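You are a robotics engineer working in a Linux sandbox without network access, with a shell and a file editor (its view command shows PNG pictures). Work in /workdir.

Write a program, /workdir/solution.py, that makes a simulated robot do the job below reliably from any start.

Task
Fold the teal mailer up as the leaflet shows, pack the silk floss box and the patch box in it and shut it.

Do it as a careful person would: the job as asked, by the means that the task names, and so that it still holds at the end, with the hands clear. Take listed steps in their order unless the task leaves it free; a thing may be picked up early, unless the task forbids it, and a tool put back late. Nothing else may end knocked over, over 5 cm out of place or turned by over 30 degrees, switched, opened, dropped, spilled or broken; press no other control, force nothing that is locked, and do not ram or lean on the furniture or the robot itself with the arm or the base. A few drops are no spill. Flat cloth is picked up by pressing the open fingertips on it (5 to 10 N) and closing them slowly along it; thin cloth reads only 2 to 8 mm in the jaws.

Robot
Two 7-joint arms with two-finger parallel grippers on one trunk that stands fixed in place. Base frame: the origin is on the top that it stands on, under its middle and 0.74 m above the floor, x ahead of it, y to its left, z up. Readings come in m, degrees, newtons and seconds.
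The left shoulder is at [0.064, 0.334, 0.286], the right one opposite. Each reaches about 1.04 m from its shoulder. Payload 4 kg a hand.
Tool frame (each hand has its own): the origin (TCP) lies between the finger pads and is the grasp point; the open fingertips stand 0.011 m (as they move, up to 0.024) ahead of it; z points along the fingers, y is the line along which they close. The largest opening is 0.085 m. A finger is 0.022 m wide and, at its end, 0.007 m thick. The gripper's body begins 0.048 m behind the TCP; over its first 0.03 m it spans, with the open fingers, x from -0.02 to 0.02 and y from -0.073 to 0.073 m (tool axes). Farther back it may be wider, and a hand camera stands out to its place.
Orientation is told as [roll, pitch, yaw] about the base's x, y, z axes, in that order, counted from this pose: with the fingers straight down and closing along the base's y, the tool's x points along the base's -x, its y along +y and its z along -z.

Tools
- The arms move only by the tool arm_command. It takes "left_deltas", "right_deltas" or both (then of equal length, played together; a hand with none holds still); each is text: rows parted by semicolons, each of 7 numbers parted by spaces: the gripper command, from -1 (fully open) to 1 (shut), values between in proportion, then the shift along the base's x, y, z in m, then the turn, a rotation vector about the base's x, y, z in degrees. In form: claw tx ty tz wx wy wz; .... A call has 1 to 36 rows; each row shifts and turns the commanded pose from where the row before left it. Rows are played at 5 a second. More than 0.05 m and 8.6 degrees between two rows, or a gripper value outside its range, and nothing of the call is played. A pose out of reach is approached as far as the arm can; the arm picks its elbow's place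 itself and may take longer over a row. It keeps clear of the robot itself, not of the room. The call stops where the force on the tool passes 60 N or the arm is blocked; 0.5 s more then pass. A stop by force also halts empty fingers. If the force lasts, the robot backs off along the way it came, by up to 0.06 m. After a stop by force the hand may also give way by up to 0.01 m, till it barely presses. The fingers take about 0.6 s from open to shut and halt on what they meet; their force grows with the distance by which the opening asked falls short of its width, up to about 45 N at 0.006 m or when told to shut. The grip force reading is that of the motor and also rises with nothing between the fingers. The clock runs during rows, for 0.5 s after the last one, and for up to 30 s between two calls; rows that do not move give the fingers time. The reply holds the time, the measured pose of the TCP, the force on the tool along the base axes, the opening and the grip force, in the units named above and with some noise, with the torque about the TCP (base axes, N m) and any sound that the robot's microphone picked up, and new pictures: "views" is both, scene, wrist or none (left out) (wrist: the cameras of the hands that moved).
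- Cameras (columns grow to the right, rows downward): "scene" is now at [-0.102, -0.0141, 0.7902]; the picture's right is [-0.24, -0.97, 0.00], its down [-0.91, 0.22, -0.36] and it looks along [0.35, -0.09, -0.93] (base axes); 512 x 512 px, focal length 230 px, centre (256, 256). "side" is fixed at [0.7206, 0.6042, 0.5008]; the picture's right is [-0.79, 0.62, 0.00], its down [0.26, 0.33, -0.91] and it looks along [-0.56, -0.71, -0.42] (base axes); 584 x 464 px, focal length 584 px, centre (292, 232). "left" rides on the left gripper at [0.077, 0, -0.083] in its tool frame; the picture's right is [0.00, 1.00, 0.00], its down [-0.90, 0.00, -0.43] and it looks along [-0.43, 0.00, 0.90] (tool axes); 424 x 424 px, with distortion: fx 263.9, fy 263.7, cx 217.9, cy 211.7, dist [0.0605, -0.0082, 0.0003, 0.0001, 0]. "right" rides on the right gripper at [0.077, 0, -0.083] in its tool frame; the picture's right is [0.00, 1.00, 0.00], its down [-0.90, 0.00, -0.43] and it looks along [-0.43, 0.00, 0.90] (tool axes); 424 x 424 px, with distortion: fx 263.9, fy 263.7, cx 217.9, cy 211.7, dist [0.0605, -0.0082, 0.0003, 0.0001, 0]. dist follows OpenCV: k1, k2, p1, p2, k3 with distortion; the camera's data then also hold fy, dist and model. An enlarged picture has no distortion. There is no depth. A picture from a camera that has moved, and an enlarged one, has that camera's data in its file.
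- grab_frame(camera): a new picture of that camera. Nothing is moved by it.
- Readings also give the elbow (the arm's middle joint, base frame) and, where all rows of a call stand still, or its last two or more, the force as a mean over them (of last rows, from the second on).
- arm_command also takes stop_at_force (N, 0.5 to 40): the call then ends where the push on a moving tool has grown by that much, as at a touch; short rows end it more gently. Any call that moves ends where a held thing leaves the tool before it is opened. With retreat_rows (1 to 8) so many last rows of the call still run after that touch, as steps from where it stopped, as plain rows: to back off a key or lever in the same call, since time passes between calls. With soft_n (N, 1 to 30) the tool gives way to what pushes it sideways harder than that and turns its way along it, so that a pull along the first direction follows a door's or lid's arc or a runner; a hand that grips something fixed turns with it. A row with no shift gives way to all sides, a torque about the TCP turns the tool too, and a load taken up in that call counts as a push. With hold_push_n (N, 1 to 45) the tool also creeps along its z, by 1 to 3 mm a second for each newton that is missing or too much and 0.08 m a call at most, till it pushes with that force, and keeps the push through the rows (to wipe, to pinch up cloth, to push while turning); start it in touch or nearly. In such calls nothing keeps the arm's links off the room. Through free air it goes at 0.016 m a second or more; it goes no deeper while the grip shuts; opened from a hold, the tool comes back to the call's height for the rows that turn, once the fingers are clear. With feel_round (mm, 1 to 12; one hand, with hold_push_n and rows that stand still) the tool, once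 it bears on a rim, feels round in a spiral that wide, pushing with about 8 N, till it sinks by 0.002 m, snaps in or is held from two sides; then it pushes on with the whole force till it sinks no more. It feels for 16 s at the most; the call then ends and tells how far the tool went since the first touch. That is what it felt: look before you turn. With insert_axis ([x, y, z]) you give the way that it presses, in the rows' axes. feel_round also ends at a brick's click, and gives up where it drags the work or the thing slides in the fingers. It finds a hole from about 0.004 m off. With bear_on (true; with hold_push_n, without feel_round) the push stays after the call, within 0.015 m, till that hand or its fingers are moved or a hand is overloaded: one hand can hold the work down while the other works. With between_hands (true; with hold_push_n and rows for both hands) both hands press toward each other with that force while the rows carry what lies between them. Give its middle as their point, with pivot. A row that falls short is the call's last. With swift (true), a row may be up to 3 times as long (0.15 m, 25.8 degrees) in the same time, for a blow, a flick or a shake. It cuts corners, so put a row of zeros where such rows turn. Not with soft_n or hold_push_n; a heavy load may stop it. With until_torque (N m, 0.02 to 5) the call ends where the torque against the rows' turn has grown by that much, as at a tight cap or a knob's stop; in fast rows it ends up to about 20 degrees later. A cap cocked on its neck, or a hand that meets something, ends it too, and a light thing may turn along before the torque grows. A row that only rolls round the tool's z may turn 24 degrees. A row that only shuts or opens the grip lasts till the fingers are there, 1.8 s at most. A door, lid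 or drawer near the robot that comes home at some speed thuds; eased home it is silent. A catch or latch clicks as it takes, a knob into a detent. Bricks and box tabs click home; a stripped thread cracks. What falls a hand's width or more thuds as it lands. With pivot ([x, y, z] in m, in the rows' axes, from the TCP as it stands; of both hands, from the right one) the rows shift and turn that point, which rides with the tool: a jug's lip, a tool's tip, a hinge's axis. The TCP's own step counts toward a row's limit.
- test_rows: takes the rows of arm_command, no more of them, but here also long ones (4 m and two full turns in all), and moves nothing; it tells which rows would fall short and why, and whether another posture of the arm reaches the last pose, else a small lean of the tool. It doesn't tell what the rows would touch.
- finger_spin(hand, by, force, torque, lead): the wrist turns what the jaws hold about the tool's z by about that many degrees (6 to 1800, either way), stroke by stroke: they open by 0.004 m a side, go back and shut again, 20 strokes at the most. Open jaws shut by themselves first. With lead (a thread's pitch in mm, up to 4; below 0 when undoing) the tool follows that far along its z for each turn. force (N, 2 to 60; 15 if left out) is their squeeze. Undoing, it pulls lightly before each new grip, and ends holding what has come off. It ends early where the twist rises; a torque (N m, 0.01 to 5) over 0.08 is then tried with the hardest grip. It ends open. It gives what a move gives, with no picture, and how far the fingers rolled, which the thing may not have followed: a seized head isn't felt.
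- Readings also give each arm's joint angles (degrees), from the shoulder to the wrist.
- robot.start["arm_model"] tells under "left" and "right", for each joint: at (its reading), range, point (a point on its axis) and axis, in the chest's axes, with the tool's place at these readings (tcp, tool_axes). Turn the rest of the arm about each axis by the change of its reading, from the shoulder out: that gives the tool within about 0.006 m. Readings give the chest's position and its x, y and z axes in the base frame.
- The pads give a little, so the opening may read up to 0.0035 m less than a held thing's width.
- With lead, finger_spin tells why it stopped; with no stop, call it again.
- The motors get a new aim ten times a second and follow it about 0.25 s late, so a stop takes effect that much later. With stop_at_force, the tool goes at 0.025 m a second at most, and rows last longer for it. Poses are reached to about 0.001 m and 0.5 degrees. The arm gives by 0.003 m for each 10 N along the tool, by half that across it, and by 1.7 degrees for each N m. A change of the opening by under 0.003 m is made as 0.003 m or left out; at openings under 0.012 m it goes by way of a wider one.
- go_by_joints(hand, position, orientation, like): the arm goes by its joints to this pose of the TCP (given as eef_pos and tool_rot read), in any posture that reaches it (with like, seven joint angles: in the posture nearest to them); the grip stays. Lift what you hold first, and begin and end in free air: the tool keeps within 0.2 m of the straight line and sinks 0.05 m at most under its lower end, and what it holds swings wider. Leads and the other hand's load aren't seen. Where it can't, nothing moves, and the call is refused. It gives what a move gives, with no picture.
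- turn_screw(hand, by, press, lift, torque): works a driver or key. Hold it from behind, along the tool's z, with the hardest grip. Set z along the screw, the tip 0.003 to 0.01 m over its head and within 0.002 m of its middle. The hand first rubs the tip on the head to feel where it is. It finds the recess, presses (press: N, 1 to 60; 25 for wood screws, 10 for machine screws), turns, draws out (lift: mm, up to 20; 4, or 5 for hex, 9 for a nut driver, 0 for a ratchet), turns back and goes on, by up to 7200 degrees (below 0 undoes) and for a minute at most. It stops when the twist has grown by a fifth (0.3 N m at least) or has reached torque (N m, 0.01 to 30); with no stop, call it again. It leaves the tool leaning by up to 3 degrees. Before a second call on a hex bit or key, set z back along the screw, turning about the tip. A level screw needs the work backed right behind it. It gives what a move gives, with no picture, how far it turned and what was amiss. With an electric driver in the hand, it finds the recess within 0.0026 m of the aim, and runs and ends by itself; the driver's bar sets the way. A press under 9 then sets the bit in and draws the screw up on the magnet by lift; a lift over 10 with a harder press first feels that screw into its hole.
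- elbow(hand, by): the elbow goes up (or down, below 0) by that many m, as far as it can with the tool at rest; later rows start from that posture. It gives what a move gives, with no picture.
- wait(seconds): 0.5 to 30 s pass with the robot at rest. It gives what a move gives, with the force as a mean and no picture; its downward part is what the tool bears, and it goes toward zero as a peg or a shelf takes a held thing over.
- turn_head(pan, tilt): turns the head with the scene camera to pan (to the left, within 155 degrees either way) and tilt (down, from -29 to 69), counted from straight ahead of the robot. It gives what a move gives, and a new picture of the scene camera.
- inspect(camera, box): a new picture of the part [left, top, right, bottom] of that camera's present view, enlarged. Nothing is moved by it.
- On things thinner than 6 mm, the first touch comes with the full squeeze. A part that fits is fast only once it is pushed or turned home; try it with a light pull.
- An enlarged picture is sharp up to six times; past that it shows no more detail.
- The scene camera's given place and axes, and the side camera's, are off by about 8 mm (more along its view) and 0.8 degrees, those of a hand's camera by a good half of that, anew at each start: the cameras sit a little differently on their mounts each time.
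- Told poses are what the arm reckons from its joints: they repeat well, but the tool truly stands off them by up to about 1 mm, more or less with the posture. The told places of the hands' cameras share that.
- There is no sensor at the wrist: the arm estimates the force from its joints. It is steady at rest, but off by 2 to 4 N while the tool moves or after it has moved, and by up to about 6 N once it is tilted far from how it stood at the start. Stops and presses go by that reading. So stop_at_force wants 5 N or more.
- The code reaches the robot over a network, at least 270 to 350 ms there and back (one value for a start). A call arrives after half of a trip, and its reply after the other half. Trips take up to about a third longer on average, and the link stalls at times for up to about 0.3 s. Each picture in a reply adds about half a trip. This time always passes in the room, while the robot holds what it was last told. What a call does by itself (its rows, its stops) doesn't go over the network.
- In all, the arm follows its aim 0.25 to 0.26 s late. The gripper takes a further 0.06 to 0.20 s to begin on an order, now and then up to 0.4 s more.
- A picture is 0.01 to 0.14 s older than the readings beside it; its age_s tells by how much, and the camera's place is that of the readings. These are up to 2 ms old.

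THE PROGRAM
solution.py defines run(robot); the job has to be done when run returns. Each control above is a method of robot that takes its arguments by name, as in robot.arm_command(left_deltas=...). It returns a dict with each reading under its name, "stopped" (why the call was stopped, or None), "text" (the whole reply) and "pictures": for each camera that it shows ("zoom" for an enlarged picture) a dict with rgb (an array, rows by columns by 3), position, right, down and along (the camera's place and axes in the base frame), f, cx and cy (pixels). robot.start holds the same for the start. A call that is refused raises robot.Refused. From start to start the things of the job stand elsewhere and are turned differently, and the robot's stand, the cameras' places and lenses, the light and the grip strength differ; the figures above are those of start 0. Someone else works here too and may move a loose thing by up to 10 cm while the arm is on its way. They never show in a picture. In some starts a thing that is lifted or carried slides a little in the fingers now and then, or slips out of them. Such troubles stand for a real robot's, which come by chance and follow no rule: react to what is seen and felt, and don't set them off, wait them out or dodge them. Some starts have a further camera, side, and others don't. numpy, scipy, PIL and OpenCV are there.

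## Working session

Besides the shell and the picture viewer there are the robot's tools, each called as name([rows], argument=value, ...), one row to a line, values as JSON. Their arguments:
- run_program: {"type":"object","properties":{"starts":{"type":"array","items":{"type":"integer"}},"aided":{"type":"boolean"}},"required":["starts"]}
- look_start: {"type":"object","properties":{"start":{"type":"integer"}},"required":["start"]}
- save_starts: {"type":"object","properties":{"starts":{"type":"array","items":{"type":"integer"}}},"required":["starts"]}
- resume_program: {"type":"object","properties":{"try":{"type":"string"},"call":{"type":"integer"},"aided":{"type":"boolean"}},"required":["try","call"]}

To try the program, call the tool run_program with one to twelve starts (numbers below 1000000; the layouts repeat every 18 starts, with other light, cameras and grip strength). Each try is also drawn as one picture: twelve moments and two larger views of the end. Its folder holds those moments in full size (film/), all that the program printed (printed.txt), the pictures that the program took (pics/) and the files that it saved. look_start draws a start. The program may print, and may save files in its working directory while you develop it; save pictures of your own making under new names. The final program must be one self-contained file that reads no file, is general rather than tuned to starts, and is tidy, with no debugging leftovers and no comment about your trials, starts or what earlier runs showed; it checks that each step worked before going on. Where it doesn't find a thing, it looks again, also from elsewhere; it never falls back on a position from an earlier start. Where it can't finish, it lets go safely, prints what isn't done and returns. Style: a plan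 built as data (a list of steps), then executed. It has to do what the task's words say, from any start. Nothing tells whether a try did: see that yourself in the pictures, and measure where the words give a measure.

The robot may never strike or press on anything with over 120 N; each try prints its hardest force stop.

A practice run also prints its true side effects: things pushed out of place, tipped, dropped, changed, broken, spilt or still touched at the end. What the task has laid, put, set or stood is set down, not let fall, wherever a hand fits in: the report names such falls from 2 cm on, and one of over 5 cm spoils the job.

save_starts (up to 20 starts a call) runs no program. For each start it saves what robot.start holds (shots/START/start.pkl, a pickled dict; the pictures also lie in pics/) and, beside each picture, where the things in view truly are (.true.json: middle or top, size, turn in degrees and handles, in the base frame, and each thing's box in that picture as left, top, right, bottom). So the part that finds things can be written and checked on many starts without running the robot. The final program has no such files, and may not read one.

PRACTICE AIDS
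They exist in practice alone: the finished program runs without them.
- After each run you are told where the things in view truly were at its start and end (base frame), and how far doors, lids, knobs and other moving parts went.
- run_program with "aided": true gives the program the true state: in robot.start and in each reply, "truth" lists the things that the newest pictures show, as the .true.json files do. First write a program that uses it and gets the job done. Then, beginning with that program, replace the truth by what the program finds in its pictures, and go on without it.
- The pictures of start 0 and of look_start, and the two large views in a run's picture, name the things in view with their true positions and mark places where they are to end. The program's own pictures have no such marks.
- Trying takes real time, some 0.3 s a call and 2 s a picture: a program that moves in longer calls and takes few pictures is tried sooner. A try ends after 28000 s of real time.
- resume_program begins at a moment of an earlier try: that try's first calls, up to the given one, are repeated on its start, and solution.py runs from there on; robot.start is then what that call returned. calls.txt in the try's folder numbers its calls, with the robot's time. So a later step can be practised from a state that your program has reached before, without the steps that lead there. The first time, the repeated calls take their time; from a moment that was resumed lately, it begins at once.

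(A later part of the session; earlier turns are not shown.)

run_program(starts=[100,101,102,103,104,105,106,107,108,109,110,111])

```text
start 100: the program ran to its end; ended at 1568 s after 575 calls; force stops 0; side effects: none; picture: runs/102_start100/film.png
truly, at the start (base frame, m): teal mailer middle [0.195, -0.258, 0.002], turned 112.0 degrees; silk floss box middle [0.138, -0.595, 0.008], turned 169.0 degrees; teal mailer inside top [0.191, -0.259, 0.003], turned 112.0 degrees; patch box middle [0.246, -0.01, 0.008], turned 79.0 degrees; teal mailer right front ear middle [0.225, -0.136, 0.002], turned to -0.0 degrees (shut 90.0, open 0.0); teal mailer front wall middle [0.265, -0.229, 0.002], turned to 0.0 degrees (shut 90.0, open 0.0); teal mailer left front ear middle [0.302, -0.322, 0.002], turned to -0.0 degrees (shut 90.0, open 0.0)
truly, at the end (base frame, m): teal mailer middle [0.193, 0.061, 0.002], turned 63.0 degrees; silk floss box middle [0.194, 0.062, 0.011], turned -119.0 degrees; teal mailer inside top [0.189, 0.063, 0.003], turned 63.0 degrees; patch box middle [0.191, 0.061, 0.027], turned -117.0 degrees; teal mailer right wall top middle [0.23, 0.132, 0.058], turned to 94.3 degrees (shut 90.0, open 0.0); teal mailer right lid wing middle [0.223, 0.122, 0.036], turned to 101.1 degrees (shut 90.0, open 0.0); teal mailer right outer wall middle [0.231, 0.135, 0.03], turned to 89.5 degrees (shut 90.0, open 0.0); teal mailer right inner wall middle [0.228, 0.129, 0.03], turned to 85.0 degrees (shut 90.0, open 0.0); teal mailer right front ear middle [0.254, 0.12, 0.029], turned to 89.4 degrees (shut 90.0, open 0.0); teal mailer lid middle [0.193, 0.061, 0.056], turned to 91.5 degrees (shut 90.0, open 0.0); teal mailer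 right back ear middle [0.206, 0.144, 0.028], turned to 89.4 degrees (shut 90.0, open 0.0); teal mailer front wall middle [0.235, 0.039, 0.03], turned to 89.1 degrees (shut 90.0, open 0.0); teal mailer tuck flap middle [0.233, 0.041, 0.029], turned to 88.0 degrees (shut 90.0, open 0.0); teal mailer back wall middle [0.151, 0.083, 0.03], turned to 91.3 degrees (shut 90.0, open 0.0); teal mailer left wall top middle [0.156, -0.01, 0.058], turned to 94.3 degrees (shut 90.0, open 0.0); teal mailer left front ear middle [0.18, -0.023, 0.029], turned to 89.4 degrees (shut 90.0, open 0.0)
truly, parts that move: teal mailer right front ear turns from 90 (shut) to 0 (open) degrees: -0 at the start, -42.5 to 172 on the way, 89.4 at the end; teal mailer front wall turns from 90 (shut) to 0 (open) degrees: 0 at the start, 0 to 150.2 on the way, 89.1 at the end; teal mailer left front ear turns from 90 (shut) to 0 (open) degrees: -0 at the start, -42.5 to 162.6 on the way, 89.4 at the end; teal mailer right outer wall turns from 90 (shut) to 0 (open) degrees: -0 at the start, -0.1 to 90.5 on the way, 89.5 at the end; teal mailer right wall top turns from 90 (shut) to 0 (open) degrees: -0 at the start, -0 to 95.3 on the way, 94.3 at the end; teal mailer right inner wall turns from 90 (shut) to 0 (open) degrees: -0 at the start, -0 to 109.2 on the way, 85 at the end; teal mailer right back ear turns from 90 (shut) to 0 (open) degrees: 0 at the start, -24.3 to 165 on the way, 89.4 at the end; teal mailer back wall turns from 90 (shut) to 0 (open) degrees: -0 at the start, -0.1 to 146.5 on the way, 91.3 at the end
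the mailer is folded, packed and shut

start 101: the program ran to its end; ended at 1598 s after 588 calls; force stops 0; side effects: none; picture: runs/102_start101/film.png
truly, at the start (base frame, m): teal mailer middle [0.154, 0.148, 0.002], turned 73.0 degrees; silk floss box middle [0.248, -0.195, 0.008], turned -2.0 degrees; teal mailer inside top [0.15, 0.149, 0.003], turned 73.0 degrees; patch box middle [0.047, 0.554, 0.008], turned 35.0 degrees; teal mailer left front ear middle [0.196, 0.031, 0.002], turned to -0.0 degrees (shut 90.0, open 0.0); teal mailer front wall middle [0.226, 0.126, 0.002], turned to 0.0 degrees (shut 90.0, open 0.0); teal mailer right front ear middle [0.254, 0.223, 0.002], turned to -0.0 degrees (shut 90.0, open 0.0); teal mailer left outer wall middle [0.121, 0.041, 0.002], turned to -0.0 degrees (shut 90.0, open 0.0); teal mailer left wall top middle [0.112, 0.011, 0.002], turned to -0.0 degrees (shut 90.0, open 0.0); teal mailer left inner wall middle [0.103, -0.019, 0.002], turned to -0.0 degrees (shut 90.0, open 0.0); teal mailer right outer wall middle [0.187, 0.255, 0.002], turned to -0.0 degrees (shut 90.0, open 0.0); teal mailer left back ear middle [0.053, 0.074, 0.002], turned to 0.0 degrees (shut 90.0, open 0.0); teal mailer right wall top middle [0.196, 0.286, 0.002], turned to -0.0 degrees (shut 90.0, open 0.0); teal mailer back wall middle [0.081, 0.17, 0.002], turned to -0.0 degrees (shut 90.0, open 0.0); teal mailer right inner wall middle [0.205, 0.316, 0.002], turned to -0.0 degrees (shut 90.0, open 0.0); teal mailer right back ear middle [0.112, 0.266, 0.002], turned to 0.0 degrees (shut 90.0, open 0.0)
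truly, at the end (base frame, m): teal mailer middle [0.196, -0.061, 0.002], turned 116.0 degrees; silk floss box middle [0.197, -0.061, 0.011], turned -62.0 degrees; teal mailer inside top [0.192, -0.063, 0.003], turned 116.0 degrees; patch box middle [0.194, -0.062, 0.027], turned -64.0 degrees; teal mailer left wall top middle [0.231, -0.133, 0.058], turned to 94.3 degrees (shut 90.0, open 0.0); teal mailer left lid wing middle [0.224, -0.123, 0.036], turned to 101.0 degrees (shut 90.0, open 0.0); teal mailer left outer wall middle [0.232, -0.136, 0.03], turned to 89.5 degrees (shut 90.0, open 0.0); teal mailer left inner wall middle [0.229, -0.13, 0.03], turned to 84.9 degrees (shut 90.0, open 0.0); teal mailer left front ear middle [0.255, -0.121, 0.029], turned to 89.4 degrees (shut 90.0, open 0.0); teal mailer lid middle [0.195, -0.061, 0.056], turned to 91.5 degrees (shut 90.0, open 0.0); teal mailer left back ear middle [0.207, -0.145, 0.028], turned to 89.4 degrees (shut 90.0, open 0.0); teal mailer front wall middle [0.239, -0.04, 0.03], turned to 89.2 degrees (shut 90.0, open 0.0); teal mailer tuck flap middle [0.236, -0.041, 0.029], turned to 88.0 degrees (shut 90.0, open 0.0); teal mailer back wall middle [0.153, -0.082, 0.03], turned to 91.2 degrees (shut 90.0, open 0.0); teal mailer right wall top middle [0.16, 0.011, 0.058], turned to 94.4 degrees (shut 90.0, open 0.0); teal mailer right front ear middle [0.185, 0.023, 0.029], turned to 89.4 degrees (shut 90.0, open 0.0)
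truly, parts that move: teal mailer left front ear turns from 90 (shut) to 0 (open) degrees: -0 at the start, -45.4 to 172 on the way, 89.4 at the end; teal mailer front wall turns from 90 (shut) to 0 (open) degrees: 0 at the start, 0 to 150.9 on the way, 89.2 at the end; teal mailer right front ear turns from 90 (shut) to 0 (open) degrees: -0 at the start, -45.4 to 163.8 on the way, 89.4 at the end; teal mailer left outer wall turns from 90 (shut) to 0 (open) degrees: -0 at the start, -0.1 to 90.6 on the way, 89.5 at the end; teal mailer left wall top turns from 90 (shut) to 0 (open) degrees: -0 at the start, -0 to 95.1 on the way, 94.3 at the end; teal mailer left inner wall turns from 90 (shut) to 0 (open) degrees: -0 at the start, -0 to 108.8 on the way, 84.9 at the end; teal mailer right outer wall turns from 90 (shut) to 0 (open) degrees: -0 at the start, -5.6 to 90.5 on the way, 89.5 at the end; teal mailer left back ear turns from 90 (shut) to 0 (open) degrees: 0 at the start, -22.3 to 162 on the way, 89.4 at the end
the mailer is folded, packed and shut

start 102: the program ran to its end; ended at 1441 s after 549 calls; force stops 0; side effects: none; picture: runs/102_start102/film.png
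truly, at the start (base frame, m): teal mailer middle [0.161, -0.068, 0.002], turned -121.0 degrees; silk floss box middle [0.189, 0.223, 0.008], turned -108.0 degrees; teal mailer inside top [0.164, -0.07, 0.003], turned -121.0 degrees; patch box middle [0.171, -0.306, 0.008], turned -159.0 degrees; mailer leaflet middle [0.521, -0.097, 0.133], turned -93.0 degrees; teal mailer left lid wing middle [0.337, -0.065, 0.002], turned to 0.0 degrees (shut 90.0, open 0.0); teal mailer left back ear middle [0.276, -0.02, 0.002], turned to 0.0 degrees (shut 90.0, open 0.0); teal mailer left inner wall middle [0.25, 0.082, 0.002], turned to -0.0 degrees (shut 90.0, open 0.0); teal mailer left wall top middle [0.234, 0.056, 0.002], turned to -0.0 degrees (shut 90.0, open 0.0); teal mailer lid middle [0.29, -0.145, 0.002], turned to -0.0 degrees (shut 90.0, open 0.0); teal mailer left outer wall middle [0.218, 0.028, 0.002], turned to -0.0 degrees (shut 90.0, open 0.0); teal mailer tuck flap middle [0.351, -0.181, 0.002], turned to -0.0 degrees (shut 90.0, open 0.0); carded pouch middle [0.531, -0.582, 0.026], turned -87.0 degrees; teal mailer back wall middle [0.226, -0.107, 0.002], turned to -0.0 degrees (shut 90.0, open 0.0); carded pouch middle [0.531, -0.581, 0.009], turned -91.0 degrees; teal mailer left front ear middle [0.148, 0.056, 0.002], turned to -0.0 degrees (shut 90.0, open 0.0)
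truly, at the end (base frame, m): teal mailer middle [0.191, 0.059, 0.002], turned 61.0 degrees; silk floss box middle [0.192, 0.057, 0.011], turned 61.0 degrees; teal mailer inside top [0.187, 0.061, 0.003], turned 61.0 degrees; patch box middle [0.19, 0.058, 0.027], turned 62.0 degrees; teal mailer right wall top middle [0.229, 0.13, 0.058], turned to 94.2 degrees (shut 90.0, open 0.0); teal mailer right lid wing middle [0.222, 0.12, 0.036], turned to 101.0 degrees (shut 90.0, open 0.0); teal mailer right outer wall middle [0.231, 0.133, 0.03], turned to 89.5 degrees (shut 90.0, open 0.0); teal mailer right inner wall middle [0.227, 0.126, 0.03], turned to 85.0 degrees (shut 90.0, open 0.0); teal mailer right front ear middle [0.253, 0.117, 0.029], turned to 89.4 degrees (shut 90.0, open 0.0); teal mailer right back ear middle [0.206, 0.142, 0.028], turned to 89.4 degrees (shut 90.0, open 0.0); teal mailer lid middle [0.191, 0.059, 0.056], turned to 91.5 degrees (shut 90.0, open 0.0); teal mailer front wall middle [0.233, 0.036, 0.03], turned to 89.1 degrees (shut 90.0, open 0.0); teal mailer tuck flap middle [0.23, 0.038, 0.029], turned to 88.0 degrees (shut 90.0, open 0.0); teal mailer back wall middle [0.15, 0.082, 0.03], turned to 91.3 degrees (shut 90.0, open 0.0); teal mailer left wall top middle [0.152, -0.011, 0.058], turned to 94.5 degrees (shut 90.0, open 0.0); teal mailer left front ear middle [0.176, -0.024, 0.029], turned to 89.4 degrees (shut 90.0, open 0.0)
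truly, parts that move: teal mailer left lid wing turns from 90 (shut) to 0 (open) degrees: 0 at the start, 0 to 172 on the way, 100.9 at the end; teal mailer left back ear turns from 90 (shut) to 0 (open) degrees: 0 at the start, -23.8 to 163.7 on the way, 89.4 at the end; teal mailer left inner wall turns from 90 (shut) to 0 (open) degrees: -0 at the start, -0 to 108.8 on the way, 84.8 at the end; teal mailer left wall top turns from 90 (shut) to 0 (open) degrees: -0 at the start, -0 to 94.8 on the way, 94.5 at the end; teal mailer lid turns from 90 (shut) to 0 (open) degrees: -0 at the start, -70.5 to 91.5 on the way, 91.5 at the end; teal mailer left outer wall turns from 90 (shut) to 0 (open) degrees: -0 at the start, -6.8 to 90.5 on the way, 89.5 at the end; teal mailer tuck flap turns from 90 (shut) to 0 (open) degrees: -0 at the start, -0 to 113 on the way, 88 at the end; teal mailer back wall turns from 90 (shut) to 0 (open) degrees: -0 at the start, -0.1 to 146.3 on the way, 91.3 at the end
the mailer is folded, packed and shut

start 103: the program ran to its end; ended at 1634 s after 598 calls; force stops 0; side effects: none; picture: runs/102_start103/film.png
truly, at the start (base frame, m): teal mailer middle [0.154, 0.119, 0.002], turned 139.0 degrees; silk floss box middle [0.139, -0.146, 0.008], turned -159.0 degrees; teal mailer inside top [0.151, 0.116, 0.003], turned 139.0 degrees; patch box middle [0.197, 0.439, 0.008], turned -103.0 degrees; teal mailer left inner wall middle [0.285, 0.003, 0.002], turned to -0.0 degrees (shut 90.0, open 0.0); teal mailer left wall top middle [0.261, 0.024, 0.002], turned to -0.0 degrees (shut 90.0, open 0.0); teal mailer left front ear middle [0.278, 0.108, 0.002], turned to -0.0 degrees (shut 90.0, open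 0.0); teal mailer left outer wall middle [0.238, 0.045, 0.002], turned to -0.0 degrees (shut 90.0, open 0.0); teal mailer left back ear middle [0.179, -0.003, 0.002], turned to 0.0 degrees (shut 90.0, open 0.0); teal mailer front wall middle [0.204, 0.176, 0.002], turned to 0.0 degrees (shut 90.0, open 0.0); teal mailer left lid wing middle [0.123, -0.055, 0.002], turned to 0.0 degrees (shut 90.0, open 0.0); teal mailer back wall middle [0.103, 0.062, 0.002], turned to -0.0 degrees (shut 90.0, open 0.0); teal mailer lid middle [0.054, 0.006, 0.002], turned to -0.0 degrees (shut 90.0, open 0.0); teal mailer right front ear middle [0.128, 0.241, 0.002], turned to -0.0 degrees (shut 90.0, open 0.0)
truly, at the end (base frame, m): teal mailer middle [0.193, 0.062, 0.002], turned 63.0 degrees; silk floss box middle [0.192, 0.06, 0.011], turned -119.0 degrees; teal mailer inside top [0.19, 0.063, 0.003], turned 63.0 degrees; patch box middle [0.19, 0.061, 0.027], turned -117.0 degrees; teal mailer right wall top middle [0.229, 0.133, 0.058], turned to 94.4 degrees (shut 90.0, open 0.0); teal mailer right lid wing middle [0.222, 0.123, 0.036], turned to 101.1 degrees (shut 90.0, open 0.0); teal mailer right outer wall middle [0.231, 0.136, 0.03], turned to 89.5 degrees (shut 90.0, open 0.0); teal mailer right inner wall middle [0.227, 0.13, 0.03], turned to 84.9 degrees (shut 90.0, open 0.0); teal mailer right front ear middle [0.253, 0.121, 0.029], turned to 89.4 degrees (shut 90.0, open 0.0); teal mailer lid middle [0.193, 0.062, 0.057], turned to 91.5 degrees (shut 90.0, open 0.0); teal mailer right back ear middle [0.205, 0.145, 0.028], turned to 89.4 degrees (shut 90.0, open 0.0); teal mailer tuck flap middle [0.233, 0.041, 0.03], turned to 88.0 degrees (shut 90.0, open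 0.0); teal mailer front wall middle [0.236, 0.04, 0.03], turned to 89.4 degrees (shut 90.0, open 0.0); teal mailer back wall middle [0.151, 0.083, 0.03], turned to 91.0 degrees (shut 90.0, open 0.0); teal mailer left wall top middle [0.157, -0.01, 0.058], turned to 94.4 degrees (shut 90.0, open 0.0); teal mailer left front ear middle [0.182, -0.022, 0.029], turned to 89.4 degrees (shut 90.0, open 0.0)
truly, parts that move: teal mailer left inner wall turns from 90 (shut) to 0 (open) degrees: -0 at the start, -0 to 108.3 on the way, 84.9 at the end; teal mailer left wall top turns from 90 (shut) to 0 (open) degrees: -0 at the start, -0 to 94.8 on the way, 94.4 at the end; teal mailer left front ear turns from 90 (shut) to 0 (open) degrees: -0 at the start, -46.2 to 159.9 on the way, 89.4 at the end; teal mailer left outer wall turns from 90 (shut) to 0 (open) degrees: -0 at the start, -6.6 to 90.5 on the way, 89.5 at the end; teal mailer left back ear turns from 90 (shut) to 0 (open) degrees: 0 at the start, -24.8 to 164.9 on the way, 89.4 at the end; teal mailer front wall turns from 90 (shut) to 0 (open) degrees: 0 at the start, 0 to 151.1 on the way, 89.4 at the end; teal mailer left lid wing turns from 90 (shut) to 0 (open) degrees: 0 at the start, 0 to 172 on the way, 101 at the end; teal mailer back wall turns from 90 (shut) to 0 (open) degrees: -0 at the start, -0.1 to 146.7 on the way, 91 at the end
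the mailer is folded, packed and shut

start 104: the program ran to its end; ended at 1576 s after 577 calls; force stops 0; side effects: none; picture: runs/102_start104/film.png
truly, at the start (base frame, m): teal mailer middle [0.204, 0.042, 0.002], turned -176.0 degrees; silk floss box middle [0.192, 0.253, 0.008], turned -159.0 degrees; teal mailer inside top [0.204, 0.038, 0.003], turned -176.0 degrees; patch box middle [0.035, -0.21, 0.008], turned -172.0 degrees; mailer leaflet middle [0.511, -0.187, 0.133], turned -88.0 degrees; ribbon reel middle [0.59, -0.079, 0.531], turned -90.0 degrees; bead pot middle [0.573, 0.29, 0.031], turned -83.0 degrees; sequin pot middle [0.568, 0.41, 0.031], turned -104.0 degrees; ribbon reel middle [0.59, 0.279, 0.531], turned -91.0 degrees; ribbon reel middle [0.59, 0.098, 0.531], turned -85.0 degrees; teal mailer left lid wing middle [0.306, -0.102, 0.002], turned to 0.0 degrees (shut 90.0, open 0.0); teal mailer left back ear middle [0.309, -0.026, 0.002], turned to 0.0 degrees (shut 90.0, open 0.0); teal mailer left inner wall middle [0.379, 0.053, 0.002], turned to -0.0 degrees (shut 90.0, open 0.0); teal mailer left wall top middle [0.348, 0.051, 0.002], turned to -0.0 degrees (shut 90.0, open 0.0); bead pot middle [0.577, 0.52, 0.031], turned -85.0 degrees; teal mailer left outer wall middle [0.316, 0.049, 0.002], turned to -0.0 degrees (shut 90.0, open 0.0)
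truly, at the end (base frame, m): teal mailer middle [0.192, 0.062, 0.002], turned 63.0 degrees; silk floss box middle [0.191, 0.059, 0.011], turned -119.0 degrees; teal mailer inside top [0.188, 0.064, 0.003], turned 63.0 degrees; patch box middle [0.191, 0.061, 0.027], turned 63.0 degrees; teal mailer right wall top middle [0.228, 0.133, 0.058], turned to 94.2 degrees (shut 90.0, open 0.0); teal mailer right lid wing middle [0.221, 0.123, 0.036], turned to 101.2 degrees (shut 90.0, open 0.0); teal mailer right outer wall middle [0.23, 0.136, 0.03], turned to 89.5 degrees (shut 90.0, open 0.0); teal mailer right inner wall middle [0.227, 0.13, 0.03], turned to 85.1 degrees (shut 90.0, open 0.0); teal mailer right front ear middle [0.253, 0.121, 0.029], turned to 89.4 degrees (shut 90.0, open 0.0); teal mailer lid middle [0.191, 0.062, 0.056], turned to 91.5 degrees (shut 90.0, open 0.0); teal mailer right back ear middle [0.205, 0.145, 0.028], turned to 89.4 degrees (shut 90.0, open 0.0); teal mailer front wall middle [0.234, 0.04, 0.03], turned to 89.2 degrees (shut 90.0, open 0.0); teal mailer tuck flap middle [0.231, 0.041, 0.029], turned to 88.0 degrees (shut 90.0, open 0.0); teal mailer back wall middle [0.15, 0.084, 0.03], turned to 91.2 degrees (shut 90.0, open 0.0); mailer leaflet middle [0.511, -0.187, 0.133], turned -88.0 degrees; teal mailer left wall top middle [0.155, -0.009, 0.058], turned to 94.3 degrees (shut 90.0, open 0.0)
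truly, parts that move: teal mailer left lid wing turns from 90 (shut) to 0 (open) degrees: 0 at the start, 0 to 172 on the way, 101.1 at the end; teal mailer left back ear turns from 90 (shut) to 0 (open) degrees: 0 at the start, -23.3 to 163.9 on the way, 89.4 at the end; teal mailer left inner wall turns from 90 (shut) to 0 (open) degrees: -0 at the start, -0 to 109 on the way, 84.9 at the end; teal mailer left wall top turns from 90 (shut) to 0 (open) degrees: -0 at the start, -0.9 to 94.8 on the way, 94.3 at the end; teal mailer left outer wall turns from 90 (shut) to 0 (open) degrees: -0 at the start, -6.4 to 90.5 on the way, 89.5 at the end; teal mailer lid turns from 90 (shut) to 0 (open) degrees: -0 at the start, -71.8 to 91.5 on the way, 91.5 at the end; teal mailer left front ear turns from 90 (shut) to 0 (open) degrees: -0 at the start, -44.3 to 163.1 on the way, 89.4 at the end; teal mailer back wall turns from 90 (shut) to 0 (open) degrees: -0 at the start, -0 to 146.1 on the way, 91.2 at the end
trouble with the step 'clear the silk floss box out of the way': the silk floss box is not in the hand
the mailer is folded, packed and shut

start 105: the program ran to its end; ended at 1562 s after 612 calls; force stops 0; side effects: none; picture: runs/102_start105/film.png
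truly, at the start (base frame, m): teal mailer middle [0.146, -0.089, 0.002], turned 171.0 degrees; silk floss box middle [0.091, 0.117, 0.008], turned -119.0 degrees; teal mailer inside top [0.146, -0.093, 0.003], turned 171.0 degrees; patch box middle [0.07, -0.55, 0.008], turned 1.0 degrees; ribbon reel middle [0.59, -0.102, 0.531], turned -85.0 degrees; ribbon reel middle [0.59, -0.279, 0.531], turned -90.0 degrees; mailer leaflet middle [0.453, -0.246, 0.133], turned -109.0 degrees; teal mailer left inner wall middle [0.319, -0.115, 0.002], turned to -0.0 degrees (shut 90.0, open 0.0); bead pot middle [0.573, 0.09, 0.031], turned -83.0 degrees; teal mailer left wall top middle [0.289, -0.11, 0.002], turned to -0.0 degrees (shut 90.0, open 0.0); teal mailer left outer wall middle [0.257, -0.105, 0.002], turned to -0.0 degrees (shut 90.0, open 0.0); teal mailer left front ear middle [0.257, -0.03, 0.002], turned to -0.0 degrees (shut 90.0, open 0.0); teal mailer left back ear middle [0.235, -0.177, 0.002], turned to 0.0 degrees (shut 90.0, open 0.0); sequin pot middle [0.568, 0.21, 0.031], turned -104.0 degrees
truly, at the end (base frame, m): teal mailer middle [0.189, 0.063, 0.002], turned 61.0 degrees; silk floss box middle [0.188, 0.06, 0.011], turned 59.0 degrees; teal mailer inside top [0.186, 0.065, 0.003], turned 61.0 degrees; patch box middle [0.188, 0.063, 0.027], turned 61.0 degrees; teal mailer right wall top middle [0.228, 0.133, 0.058], turned to 94.4 degrees (shut 90.0, open 0.0); teal mailer right lid wing middle [0.221, 0.123, 0.036], turned to 100.9 degrees (shut 90.0, open 0.0); teal mailer right outer wall middle [0.23, 0.136, 0.03], turned to 89.5 degrees (shut 90.0, open 0.0); teal mailer right inner wall middle [0.226, 0.13, 0.03], turned to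 84.9 degrees (shut 90.0, open 0.0); teal mailer right front ear middle [0.252, 0.12, 0.029], turned to 89.4 degrees (shut 90.0, open 0.0); teal mailer right back ear middle [0.205, 0.146, 0.028], turned to 89.4 degrees (shut 90.0, open 0.0); teal mailer lid middle [0.189, 0.063, 0.056], turned to 91.5 degrees (shut 90.0, open 0.0); mailer leaflet middle [0.453, -0.246, 0.133], turned -109.0 degrees; teal mailer front wall middle [0.231, 0.04, 0.03], turned to 89.2 degrees (shut 90.0, open 0.0); teal mailer tuck flap middle [0.228, 0.041, 0.029], turned to 88.0 degrees (shut 90.0, open 0.0); teal mailer back wall middle [0.148, 0.086, 0.03], turned to 91.2 degrees (shut 90.0, open 0.0); teal mailer left wall top middle [0.15, -0.007, 0.058], turned to 94.2 degrees (shut 90.0, open 0.0)
truly, parts that move: teal mailer left inner wall turns from 90 (shut) to 0 (open) degrees: -0 at the start, -0 to 109.4 on the way, 85 at the end; teal mailer left wall top turns from 90 (shut) to 0 (open) degrees: -0 at the start, -1 to 94.7 on the way, 94.2 at the end; teal mailer left outer wall turns from 90 (shut) to 0 (open) degrees: -0 at the start, -5.4 to 90.5 on the way, 89.5 at the end; teal mailer left front ear turns from 90 (shut) to 0 (open) degrees: -0 at the start, -46.1 to 167.7 on the way, 89.4 at the end; teal mailer left back ear turns from 90 (shut) to 0 (open) degrees: 0 at the start, -26 to 163.2 on the way, 89.4 at the end; teal mailer front wall turns from 90 (shut) to 0 (open) degrees: 0 at the start, 0 to 151.1 on the way, 89.2 at the end; teal mailer left lid wing turns from 90 (shut) to 0 (open) degrees: 0 at the start, 0 to 172 on the way, 101 at the end; teal mailer back wall turns from 90 (shut) to 0 (open) degrees: -0 at the start, -0.1 to 147.1 on the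 way, 91.2 at the end
trouble with the step 'raise a side wall': the hands cannot both reach the mailer
trouble with the step 'pack the patch box': the patch box is not in the hand
the mailer is folded, packed and shut

start 106: the program ran to its end; ended at 1535 s after 566 calls; force stops 0; side effects: none; picture: runs/102_start106/film.png
truly, at the start (base frame, m): teal mailer middle [0.129, 0.148, 0.002], turned 144.0 degrees; silk floss box middle [0.131, -0.163, 0.008], turned 113.0 degrees; teal mailer inside top [0.126, 0.145, 0.003], turned 144.0 degrees; patch box middle [0.204, 0.369, 0.008], turned -79.0 degrees; teal mailer left inner wall middle [0.27, 0.045, 0.002], turned to -0.0 degrees (shut 90.0, open 0.0); teal mailer left wall top middle [0.245, 0.063, 0.002], turned to -0.0 degrees (shut 90.0, open 0.0); teal mailer left front ear middle [0.254, 0.149, 0.002], turned to -0.0 degrees (shut 90.0, open 0.0); teal mailer left outer wall middle [0.219, 0.082, 0.002], turned to -0.0 degrees (shut 90.0, open 0.0); teal mailer left back ear middle [0.166, 0.029, 0.002], turned to 0.0 degrees (shut 90.0, open 0.0); teal mailer front wall middle [0.173, 0.209, 0.002], turned to 0.0 degrees (shut 90.0, open 0.0); teal mailer left lid wing middle [0.115, -0.028, 0.002], turned to 0.0 degrees (shut 90.0, open 0.0); teal mailer back wall middle [0.084, 0.087, 0.002], turned to -0.0 degrees (shut 90.0, open 0.0)
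truly, at the end (base frame, m): teal mailer middle [0.192, 0.063, 0.002], turned 63.0 degrees; silk floss box middle [0.192, 0.06, 0.011], turned 59.0 degrees; teal mailer inside top [0.189, 0.065, 0.003], turned 63.0 degrees; patch box middle [0.189, 0.06, 0.027], turned 62.0 degrees; teal mailer right wall top middle [0.229, 0.134, 0.058], turned to 94.3 degrees (shut 90.0, open 0.0); teal mailer right lid wing middle [0.222, 0.124, 0.036], turned to 101.1 degrees (shut 90.0, open 0.0); teal mailer right outer wall middle [0.231, 0.137, 0.03], turned to 89.5 degrees (shut 90.0, open 0.0); teal mailer right inner wall middle [0.228, 0.131, 0.03], turned to 85.0 degrees (shut 90.0, open 0.0); teal mailer right front ear middle [0.254, 0.122, 0.029], turned to 89.4 degrees (shut 90.0, open 0.0); teal mailer lid middle [0.192, 0.063, 0.056], turned to 91.5 degrees (shut 90.0, open 0.0); teal mailer right back ear middle [0.206, 0.146, 0.028], turned to 89.4 degrees (shut 90.0, open 0.0); teal mailer front wall middle [0.235, 0.041, 0.03], turned to 89.2 degrees (shut 90.0, open 0.0); teal mailer tuck flap middle [0.232, 0.043, 0.029], turned to 88.0 degrees (shut 90.0, open 0.0); teal mailer back wall middle [0.151, 0.085, 0.03], turned to 91.2 degrees (shut 90.0, open 0.0); teal mailer left wall top middle [0.155, -0.008, 0.058], turned to 94.4 degrees (shut 90.0, open 0.0); teal mailer left front ear middle [0.18, -0.021, 0.029], turned to 89.4 degrees (shut 90.0, open 0.0)
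truly, parts that move: teal mailer left inner wall turns from 90 (shut) to 0 (open) degrees: -0 at the start, -0.1 to 108.8 on the way, 84.9 at the end; teal mailer left wall top turns from 90 (shut) to 0 (open) degrees: -0 at the start, -0.2 to 94.8 on the way, 94.4 at the end; teal mailer left front ear turns from 90 (shut) to 0 (open) degrees: -0 at the start, -46.5 to 171.5 on the way, 89.4 at the end; teal mailer left outer wall turns from 90 (shut) to 0 (open) degrees: -0 at the start, -5.8 to 90.5 on the way, 89.5 at the end; teal mailer left back ear turns from 90 (shut) to 0 (open) degrees: 0 at the start, -25.6 to 164.9 on the way, 89.4 at the end; teal mailer front wall turns from 90 (shut) to 0 (open) degrees: 0 at the start, 0 to 151.2 on the way, 89.2 at the end; teal mailer left lid wing turns from 90 (shut) to 0 (open) degrees: 0 at the start, 0 to 172 on the way, 100.9 at the end; teal mailer back wall turns from 90 (shut) to 0 (open) degrees: -0 at the start, -0.1 to 147 on the way, 91.2 at the end
trouble with the step 'pack the silk floss box': the left hand was stopped: stopped in row 3 (left hand): the held thing left the tool; the commanded pose is now the measured one
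the mailer is folded, packed and shut

start 107: the program ran to its end; ended at 1552 s after 572 calls; force stops 0; side effects: none; picture: runs/102_start107/film.png
truly, at the start (base frame, m): teal mailer middle [0.073, -0.18, 0.002], turned -93.0 degrees; silk floss box middle [0.26, 0.013, 0.008], turned 13.0 degrees; teal mailer inside top [0.077, -0.181, 0.003], turned -93.0 degrees; patch box middle [0.196, -0.396, 0.008], turned 70.0 degrees; mailer leaflet middle [0.521, -0.078, 0.133], turned -89.0 degrees; teal mailer left lid wing middle [0.228, -0.095, 0.002], turned to 0.0 degrees (shut 90.0, open 0.0); ribbon reel middle [0.59, -0.555, 0.531], turned -91.0 degrees; teal mailer tuck flap middle [0.294, -0.191, 0.002], turned to -0.0 degrees (shut 90.0, open 0.0); ribbon reel middle [0.59, -0.371, 0.531], turned -96.0 degrees; teal mailer left back ear middle [0.152, -0.084, 0.002], turned to 0.0 degrees (shut 90.0, open 0.0); teal mailer lid middle [0.223, -0.188, 0.002], turned to -0.0 degrees (shut 90.0, open 0.0); ribbon reel middle [0.59, -0.002, 0.531], turned -85.0 degrees; bead pot middle [0.573, 0.19, 0.031], turned -83.0 degrees; ribbon reel middle [0.59, -0.725, 0.531], turned -86.0 degrees; teal mailer back wall middle [0.149, -0.184, 0.002], turned to -0.0 degrees (shut 90.0, open 0.0); teal mailer left inner wall middle [0.081, -0.006, 0.002], turned to -0.0 degrees (shut 90.0, open 0.0)
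truly, at the end (base frame, m): teal mailer middle [0.193, -0.055, 0.002], turned 121.0 degrees; silk floss box middle [0.193, -0.055, 0.011], turned -60.0 degrees; teal mailer inside top [0.19, -0.057, 0.003], turned 121.0 degrees; patch box middle [0.194, -0.057, 0.027], turned 122.0 degrees; teal mailer left wall top middle [0.235, -0.123, 0.058], turned to 94.6 degrees (shut 90.0, open 0.0); teal mailer left lid wing middle [0.228, -0.114, 0.036], turned to 100.9 degrees (shut 90.0, open 0.0); teal mailer left outer wall middle [0.237, -0.126, 0.03], turned to 89.5 degrees (shut 90.0, open 0.0); teal mailer left inner wall middle [0.233, -0.12, 0.03], turned to 84.7 degrees (shut 90.0, open 0.0); teal mailer left back ear middle [0.212, -0.137, 0.028], turned to 89.4 degrees (shut 90.0, open 0.0); teal mailer left front ear middle [0.258, -0.109, 0.029], turned to 89.4 degrees (shut 90.0, open 0.0); teal mailer lid middle [0.193, -0.055, 0.056], turned to 91.5 degrees (shut 90.0, open 0.0); teal mailer back wall middle [0.153, -0.079, 0.03], turned to 91.3 degrees (shut 90.0, open 0.0); teal mailer front wall middle [0.234, -0.03, 0.03], turned to 89.2 degrees (shut 90.0, open 0.0); teal mailer tuck flap middle [0.232, -0.031, 0.029], turned to 88.0 degrees (shut 90.0, open 0.0); teal mailer right wall top middle [0.152, 0.014, 0.058], turned to 94.3 degrees (shut 90.0, open 0.0); teal mailer right front ear middle [0.175, 0.028, 0.029], turned to 89.4 degrees (shut 90.0, open 0.0)
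truly, parts that move: teal mailer left lid wing turns from 90 (shut) to 0 (open) degrees: 0 at the start, 0 to 172 on the way, 100.9 at the end; teal mailer tuck flap turns from 90 (shut) to 0 (open) degrees: -0 at the start, -0.1 to 114.6 on the way, 88 at the end; teal mailer left back ear turns from 90 (shut) to 0 (open) degrees: 0 at the start, -24.6 to 162 on the way, 89.4 at the end; teal mailer lid turns from 90 (shut) to 0 (open) degrees: -0 at the start, -73.6 to 91.5 on the way, 91.5 at the end; teal mailer back wall turns from 90 (shut) to 0 (open) degrees: -0 at the start, -0.1 to 146.6 on the way, 91.3 at the end; teal mailer left inner wall turns from 90 (shut) to 0 (open) degrees: -0 at the start, -0 to 109 on the way, 84.7 at the end; teal mailer left wall top turns from 90 (shut) to 0 (open) degrees: -0 at the start, -0 to 95.1 on the way, 94.6 at the end; teal mailer right lid wing turns from 90 (shut) to 0 (open) degrees: 0 at the start, 0 to 172 on the way, 101.2 at the end
trouble with the step 'clear the silk floss box out of the way': the right hand was stopped: stopped in row 3 (right hand): the held thing left the tool; the commanded pose is now the measured one
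the mailer is folded, packed and shut

start 108: the program ran to its end; ended at 1570 s after 599 calls; force stops 0; side effects: none; picture: runs/102_start108/film.png
truly, at the start (base frame, m): teal mailer middle [0.137, -0.084, 0.002], turned 110.0 degrees; silk floss box middle [0.19, -0.372, 0.008], turned -155.0 degrees; teal mailer inside top [0.134, -0.085, 0.003], turned 110.0 degrees; patch box middle [0.172, 0.259, 0.008], turned 173.0 degrees; teal mailer front wall middle [0.208, -0.058, 0.002], turned to 0.0 degrees (shut 90.0, open 0.0); teal mailer left front ear middle [0.242, -0.152, 0.002], turned to -0.0 degrees (shut 90.0, open 0.0); teal mailer right front ear middle [0.172, 0.036, 0.002], turned to -0.0 degrees (shut 90.0, open 0.0); teal mailer left outer wall middle [0.176, -0.189, 0.002], turned to -0.0 degrees (shut 90.0, open 0.0); teal mailer right outer wall middle [0.098, 0.021, 0.002], turned to -0.0 degrees (shut 90.0, open 0.0); teal mailer left wall top middle [0.187, -0.219, 0.002], turned to -0.0 degrees (shut 90.0, open 0.0); teal mailer right wall top middle [0.087, 0.051, 0.002], turned to -0.0 degrees (shut 90.0, open 0.0); teal mailer left inner wall middle [0.198, -0.248, 0.002], turned to -0.0 degrees (shut 90.0, open 0.0)
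truly, at the end (base frame, m): teal mailer middle [0.19, 0.064, 0.002], turned 64.0 degrees; silk floss box middle [0.19, 0.064, 0.011], turned -119.0 degrees; teal mailer inside top [0.187, 0.066, 0.003], turned 64.0 degrees; patch box middle [0.188, 0.062, 0.027], turned -116.0 degrees; teal mailer right wall top middle [0.226, 0.136, 0.058], turned to 94.0 degrees (shut 90.0, open 0.0); teal mailer right lid wing middle [0.219, 0.126, 0.036], turned to 101.0 degrees (shut 90.0, open 0.0); teal mailer right outer wall middle [0.227, 0.139, 0.03], turned to 89.5 degrees (shut 90.0, open 0.0); teal mailer right inner wall middle [0.224, 0.133, 0.03], turned to 85.2 degrees (shut 90.0, open 0.0); teal mailer right front ear middle [0.25, 0.124, 0.029], turned to 89.4 degrees (shut 90.0, open 0.0); teal mailer lid middle [0.19, 0.064, 0.056], turned to 91.5 degrees (shut 90.0, open 0.0); teal mailer right back ear middle [0.202, 0.148, 0.028], turned to 89.4 degrees (shut 90.0, open 0.0); teal mailer front wall middle [0.233, 0.043, 0.03], turned to 89.1 degrees (shut 90.0, open 0.0); teal mailer tuck flap middle [0.23, 0.044, 0.029], turned to 88.0 degrees (shut 90.0, open 0.0); teal mailer back wall middle [0.148, 0.085, 0.03], turned to 91.3 degrees (shut 90.0, open 0.0); teal mailer left wall top middle [0.155, -0.008, 0.058], turned to 94.3 degrees (shut 90.0, open 0.0); teal mailer left front ear middle [0.179, -0.02, 0.029], turned to 89.4 degrees (shut 90.0, open 0.0)
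truly, parts that move: teal mailer front wall turns from 90 (shut) to 0 (open) degrees: 0 at the start, 0 to 150.2 on the way, 89.1 at the end; teal mailer left front ear turns from 90 (shut) to 0 (open) degrees: -0 at the start, -42.6 to 162.3 on the way, 89.4 at the end; teal mailer right front ear turns from 90 (shut) to 0 (open) degrees: -0 at the start, -42.6 to 172 on the way, 89.4 at the end; teal mailer left outer wall turns from 90 (shut) to 0 (open) degrees: -0 at the start, -5.7 to 90.5 on the way, 89.5 at the end; teal mailer right outer wall turns from 90 (shut) to 0 (open) degrees: -0 at the start, -0.1 to 90.7 on the way, 89.5 at the end; teal mailer left wall top turns from 90 (shut) to 0 (open) degrees: -0 at the start, -1 to 94.8 on the way, 94.3 at the end; teal mailer right wall top turns from 90 (shut) to 0 (open) degrees: -0 at the start, -0 to 95.2 on the way, 94 at the end; teal mailer left inner wall turns from 90 (shut) to 0 (open) degrees: -0 at the start, -0 to 108.8 on the way, 85 at the end
trouble with the step 'clear the patch box out of the way': the right hand was stopped: stopped in row 8 (right hand): the held thing left the tool; the commanded pose is now the measured one
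trouble with the step 'pack the silk floss box': the silk floss box is not in the hand
the mailer is folded, packed and shut

start 109: the program ran to its end; ended at 1487 s after 571 calls; force stops 0; side effects: none; picture: runs/102_start109/film.png
truly, at the start (base frame, m): teal mailer middle [0.194, -0.116, 0.002], turned -154.0 degrees; silk floss box middle [0.138, -0.557, 0.008], turned 18.0 degrees; teal mailer inside top [0.196, -0.119, 0.003], turned -154.0 degrees; patch box middle [0.18, 0.09, 0.008], turned 57.0 degrees; teal mailer left inner wall middle [0.351, -0.039, 0.002], turned to -0.0 degrees (shut 90.0, open 0.0); teal mailer left wall top middle [0.323, -0.053, 0.002], turned to -0.0 degrees (shut 90.0, open 0.0); teal mailer left lid wing middle [0.344, -0.21, 0.002], turned to 0.0 degrees (shut 90.0, open 0.0); teal mailer left back ear middle [0.317, -0.138, 0.002], turned to 0.0 degrees (shut 90.0, open 0.0); teal mailer left outer wall middle [0.295, -0.067, 0.002], turned to -0.0 degrees (shut 90.0, open 0.0); teal mailer left front ear middle [0.252, -0.005, 0.002], turned to -0.0 degrees (shut 90.0, open 0.0); teal mailer lid middle [0.261, -0.251, 0.002], turned to -0.0 degrees (shut 90.0, open 0.0); teal mailer back wall middle [0.228, -0.184, 0.002], turned to -0.0 degrees (shut 90.0, open 0.0); teal mailer tuck flap middle [0.292, -0.314, 0.002], turned to -0.0 degrees (shut 90.0, open 0.0)
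truly, at the end (base frame, m): teal mailer middle [0.193, 0.062, 0.002], turned 63.0 degrees; silk floss box middle [0.192, 0.057, 0.011], turned 62.0 degrees; teal mailer inside top [0.19, 0.063, 0.003], turned 63.0 degrees; patch box middle [0.191, 0.058, 0.027], turned 63.0 degrees; teal mailer right wall top middle [0.23, 0.133, 0.058], turned to 94.2 degrees (shut 90.0, open 0.0); teal mailer right lid wing middle [0.223, 0.123, 0.036], turned to 101.0 degrees (shut 90.0, open 0.0); teal mailer right outer wall middle [0.231, 0.136, 0.03], turned to 89.5 degrees (shut 90.0, open 0.0); teal mailer right inner wall middle [0.228, 0.13, 0.03], turned to 85.1 degrees (shut 90.0, open 0.0); teal mailer right front ear middle [0.254, 0.121, 0.029], turned to 89.4 degrees (shut 90.0, open 0.0); teal mailer lid middle [0.193, 0.062, 0.056], turned to 91.5 degrees (shut 90.0, open 0.0); teal mailer right back ear middle [0.206, 0.145, 0.028], turned to 89.4 degrees (shut 90.0, open 0.0); teal mailer front wall middle [0.236, 0.04, 0.03], turned to 89.2 degrees (shut 90.0, open 0.0); teal mailer tuck flap middle [0.233, 0.041, 0.029], turned to 88.0 degrees (shut 90.0, open 0.0); teal mailer back wall middle [0.152, 0.083, 0.03], turned to 91.3 degrees (shut 90.0, open 0.0); teal mailer left wall top middle [0.157, -0.01, 0.058], turned to 94.4 degrees (shut 90.0, open 0.0); teal mailer left front ear middle [0.181, -0.022, 0.029], turned to 89.4 degrees (shut 90.0, open 0.0)
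truly, parts that move: teal mailer left inner wall turns from 90 (shut) to 0 (open) degrees: -0 at the start, -0 to 108.9 on the way, 84.8 at the end; teal mailer left wall top turns from 90 (shut) to 0 (open) degrees: -0 at the start, -0 to 94.8 on the way, 94.4 at the end; teal mailer left lid wing turns from 90 (shut) to 0 (open) degrees: 0 at the start, 0 to 172 on the way, 100.8 at the end; teal mailer left back ear turns from 90 (shut) to 0 (open) degrees: 0 at the start, -22.9 to 163.1 on the way, 89.4 at the end; teal mailer left outer wall turns from 90 (shut) to 0 (open) degrees: -0 at the start, -5.5 to 90.5 on the way, 89.5 at the end; teal mailer left front ear turns from 90 (shut) to 0 (open) degrees: -0 at the start, -36.7 to 162.7 on the way, 89.4 at the end; teal mailer lid turns from 90 (shut) to 0 (open) degrees: -0 at the start, -73.2 to 91.5 on the way, 91.5 at the end; teal mailer back wall turns from 90 (shut) to 0 (open) degrees: -0 at the start, -0.1 to 146 on the way, 91.3 at the end
trouble with the step 'pack the silk floss box': the right hand was stopped: stopped in row 22 (right hand): the held thing left the tool; the commanded pose is now the measured one
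trouble with the step 'pack the patch box': the patch box is not in the hand
the mailer is folded, packed and shut

start 110: the program ran to its end; ended at 1524 s after 573 calls; force stops 0; side effects: none; picture: runs/102_start110/film.png
truly, at the start (base frame, m): teal mailer middle [0.136, -0.022, 0.002], turned 114.0 degrees; silk floss box middle [0.161, -0.281, 0.008], turned 93.0 degrees; teal mailer inside top [0.132, -0.024, 0.003], turned 114.0 degrees; patch box middle [0.183, 0.352, 0.008], turned 81.0 degrees; teal mailer left front ear middle [0.245, -0.083, 0.002], turned to -0.0 degrees (shut 90.0, open 0.0); teal mailer left inner wall middle [0.208, -0.181, 0.002], turned to -0.0 degrees (shut 90.0, open 0.0); teal mailer left wall top middle [0.195, -0.153, 0.002], turned to -0.0 degrees (shut 90.0, open 0.0); teal mailer left outer wall middle [0.182, -0.124, 0.002], turned to -0.0 degrees (shut 90.0, open 0.0); teal mailer front wall middle [0.205, 0.009, 0.002], turned to 0.0 degrees (shut 90.0, open 0.0); teal mailer left back ear middle [0.11, -0.144, 0.002], turned to 0.0 degrees (shut 90.0, open 0.0)
truly, at the end (base frame, m): teal mailer middle [0.192, 0.06, 0.002], turned 62.0 degrees; silk floss box middle [0.192, 0.058, 0.011], turned -119.0 degrees; teal mailer inside top [0.189, 0.062, 0.003], turned 62.0 degrees; patch box middle [0.192, 0.061, 0.027], turned 62.0 degrees; teal mailer right wall top middle [0.23, 0.131, 0.058], turned to 94.3 degrees (shut 90.0, open 0.0); teal mailer right lid wing middle [0.223, 0.12, 0.036], turned to 101.1 degrees (shut 90.0, open 0.0); teal mailer right outer wall middle [0.231, 0.133, 0.03], turned to 89.5 degrees (shut 90.0, open 0.0); teal mailer right inner wall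 middle [0.228, 0.127, 0.03], turned to 85.0 degrees (shut 90.0, open 0.0); teal mailer right front ear middle [0.254, 0.118, 0.029], turned to 89.4 degrees (shut 90.0, open 0.0); teal mailer right back ear middle [0.207, 0.143, 0.028], turned to 89.4 degrees (shut 90.0, open 0.0); teal mailer lid middle [0.192, 0.06, 0.056], turned to 91.5 degrees (shut 90.0, open 0.0); teal mailer front wall middle [0.235, 0.037, 0.03], turned to 89.2 degrees (shut 90.0, open 0.0); teal mailer tuck flap middle [0.232, 0.039, 0.029], turned to 88.0 degrees (shut 90.0, open 0.0); teal mailer back wall middle [0.151, 0.082, 0.03], turned to 91.2 degrees (shut 90.0, open 0.0); teal mailer left wall top middle [0.155, -0.011, 0.058], turned to 94.5 degrees (shut 90.0, open 0.0); teal mailer left front ear middle [0.179, -0.024, 0.029], turned to 89.4 degrees (shut 90.0, open 0.0)
truly, parts that move: teal mailer left front ear turns from 90 (shut) to 0 (open) degrees: -0 at the start, -45.2 to 160.9 on the way, 89.4 at the end; teal mailer left inner wall turns from 90 (shut) to 0 (open) degrees: -0 at the start, -0.1 to 109.3 on the way, 84.7 at the end; teal mailer left wall top turns from 90 (shut) to 0 (open) degrees: -0 at the start, -0 to 94.9 on the way, 94.5 at the end; teal mailer left outer wall turns from 90 (shut) to 0 (open) degrees: -0 at the start, -5 to 90.5 on the way, 89.5 at the end; teal mailer front wall turns from 90 (shut) to 0 (open) degrees: 0 at the start, 0 to 150.9 on the way, 89.2 at the end; teal mailer left back ear turns from 90 (shut) to 0 (open) degrees: 0 at the start, -23.7 to 161.3 on the way, 89.4 at the end; teal mailer right front ear turns from 90 (shut) to 0 (open) degrees: -0 at the start, -45.2 to 172 on the way, 89.4 at the end; teal mailer right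 inner wall turns from 90 (shut) to 0 (open) degrees: -0 at the start, -0 to 109.2 on the way, 85 at the end
the mailer is folded, packed and shut

start 111: the program ran to its end; ended at 1515 s after 584 calls; force stops 0; side effects: none; picture: runs/102_start111/film.png
truly, at the start (base frame, m): teal mailer middle [0.117, -0.149, 0.002], turned 155.0 degrees; silk floss box middle [0.142, 0.108, 0.008], turned 77.0 degrees; teal mailer inside top [0.115, -0.153, 0.003], turned 155.0 degrees; patch box middle [0.143, -0.681, 0.008], turned -105.0 degrees; ribbon reel middle [0.59, -0.102, 0.531], turned -85.0 degrees; teal mailer left front ear middle [0.24, -0.125, 0.002], turned to -0.0 degrees (shut 90.0, open 0.0); bead pot middle [0.573, 0.09, 0.031], turned -83.0 degrees; mailer leaflet middle [0.485, -0.28, 0.133], turned -90.0 degrees; teal mailer left inner wall middle [0.275, -0.224, 0.002], turned to -0.0 degrees (shut 90.0, open 0.0); teal mailer left wall top middle [0.247, -0.211, 0.002], turned to -0.0 degrees (shut 90.0, open 0.0); teal mailer front wall middle [0.15, -0.081, 0.002], turned to 0.0 degrees (shut 90.0, open 0.0); teal mailer left outer wall middle [0.218, -0.197, 0.002], turned to -0.0 degrees (shut 90.0, open 0.0); sequin pot middle [0.568, 0.21, 0.031], turned -104.0 degrees; teal mailer left back ear middle [0.176, -0.259, 0.002], turned to 0.0 degrees (shut 90.0, open 0.0); teal mailer right front ear middle [0.058, -0.039, 0.002], turned to -0.0 degrees (shut 90.0, open 0.0)
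truly, at the end (base frame, m): teal mailer middle [0.19, 0.062, 0.002], turned 63.0 degrees; silk floss box middle [0.191, 0.061, 0.011], turned 62.0 degrees; teal mailer inside top [0.186, 0.064, 0.003], turned 63.0 degrees; patch box middle [0.188, 0.062, 0.027], turned 63.0 degrees; teal mailer right wall top middle [0.226, 0.134, 0.058], turned to 94.5 degrees (shut 90.0, open 0.0); teal mailer right lid wing middle [0.219, 0.124, 0.036], turned to 101.0 degrees (shut 90.0, open 0.0); teal mailer right outer wall middle [0.227, 0.137, 0.03], turned to 89.5 degrees (shut 90.0, open 0.0); teal mailer right inner wall middle [0.224, 0.131, 0.03], turned to 84.7 degrees (shut 90.0, open 0.0); teal mailer right front ear middle [0.25, 0.122, 0.029], turned to 89.4 degrees (shut 90.0, open 0.0); teal mailer lid middle [0.19, 0.063, 0.056], turned to 91.5 degrees (shut 90.0, open 0.0); teal mailer right back ear middle [0.202, 0.146, 0.028], turned to 89.4 degrees (shut 90.0, open 0.0); teal mailer front wall middle [0.233, 0.041, 0.03], turned to 89.2 degrees (shut 90.0, open 0.0); teal mailer tuck flap middle [0.23, 0.042, 0.029], turned to 88.0 degrees (shut 90.0, open 0.0); mailer leaflet middle [0.485, -0.28, 0.133], turned -90.0 degrees; teal mailer back wall middle [0.148, 0.083, 0.03], turned to 91.2 degrees (shut 90.0, open 0.0); teal mailer left wall top middle [0.154, -0.009, 0.058], turned to 94.4 degrees (shut 90.0, open 0.0)
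truly, parts that move: teal mailer left front ear turns from 90 (shut) to 0 (open) degrees: -0 at the start, -42.1 to 161.6 on the way, 89.4 at the end; teal mailer left inner wall turns from 90 (shut) to 0 (open) degrees: -0 at the start, -0 to 109.4 on the way, 84.9 at the end; teal mailer left wall top turns from 90 (shut) to 0 (open) degrees: -0 at the start, -0.9 to 94.8 on the way, 94.4 at the end; teal mailer front wall turns from 90 (shut) to 0 (open) degrees: 0 at the start, 0 to 150.1 on the way, 89.2 at the end; teal mailer left outer wall turns from 90 (shut) to 0 (open) degrees: -0 at the start, -4.9 to 90.5 on the way, 89.5 at the end; teal mailer left back ear turns from 90 (shut) to 0 (open) degrees: 0 at the start, -23.1 to 162.6 on the way, 89.4 at the end; teal mailer right front ear turns from 90 (shut) to 0 (open) degrees: -0 at the start, -42.1 to 171.6 on the way, 89.4 at the end; teal mailer left lid wing turns from 90 (shut) to 0 (open) degrees: 0 at the start, 0 to 172 on the way, 101 at the end
trouble with the step 'raise a side wall': the hands cannot both reach the mailer
the mailer is folded, packed and shut
```

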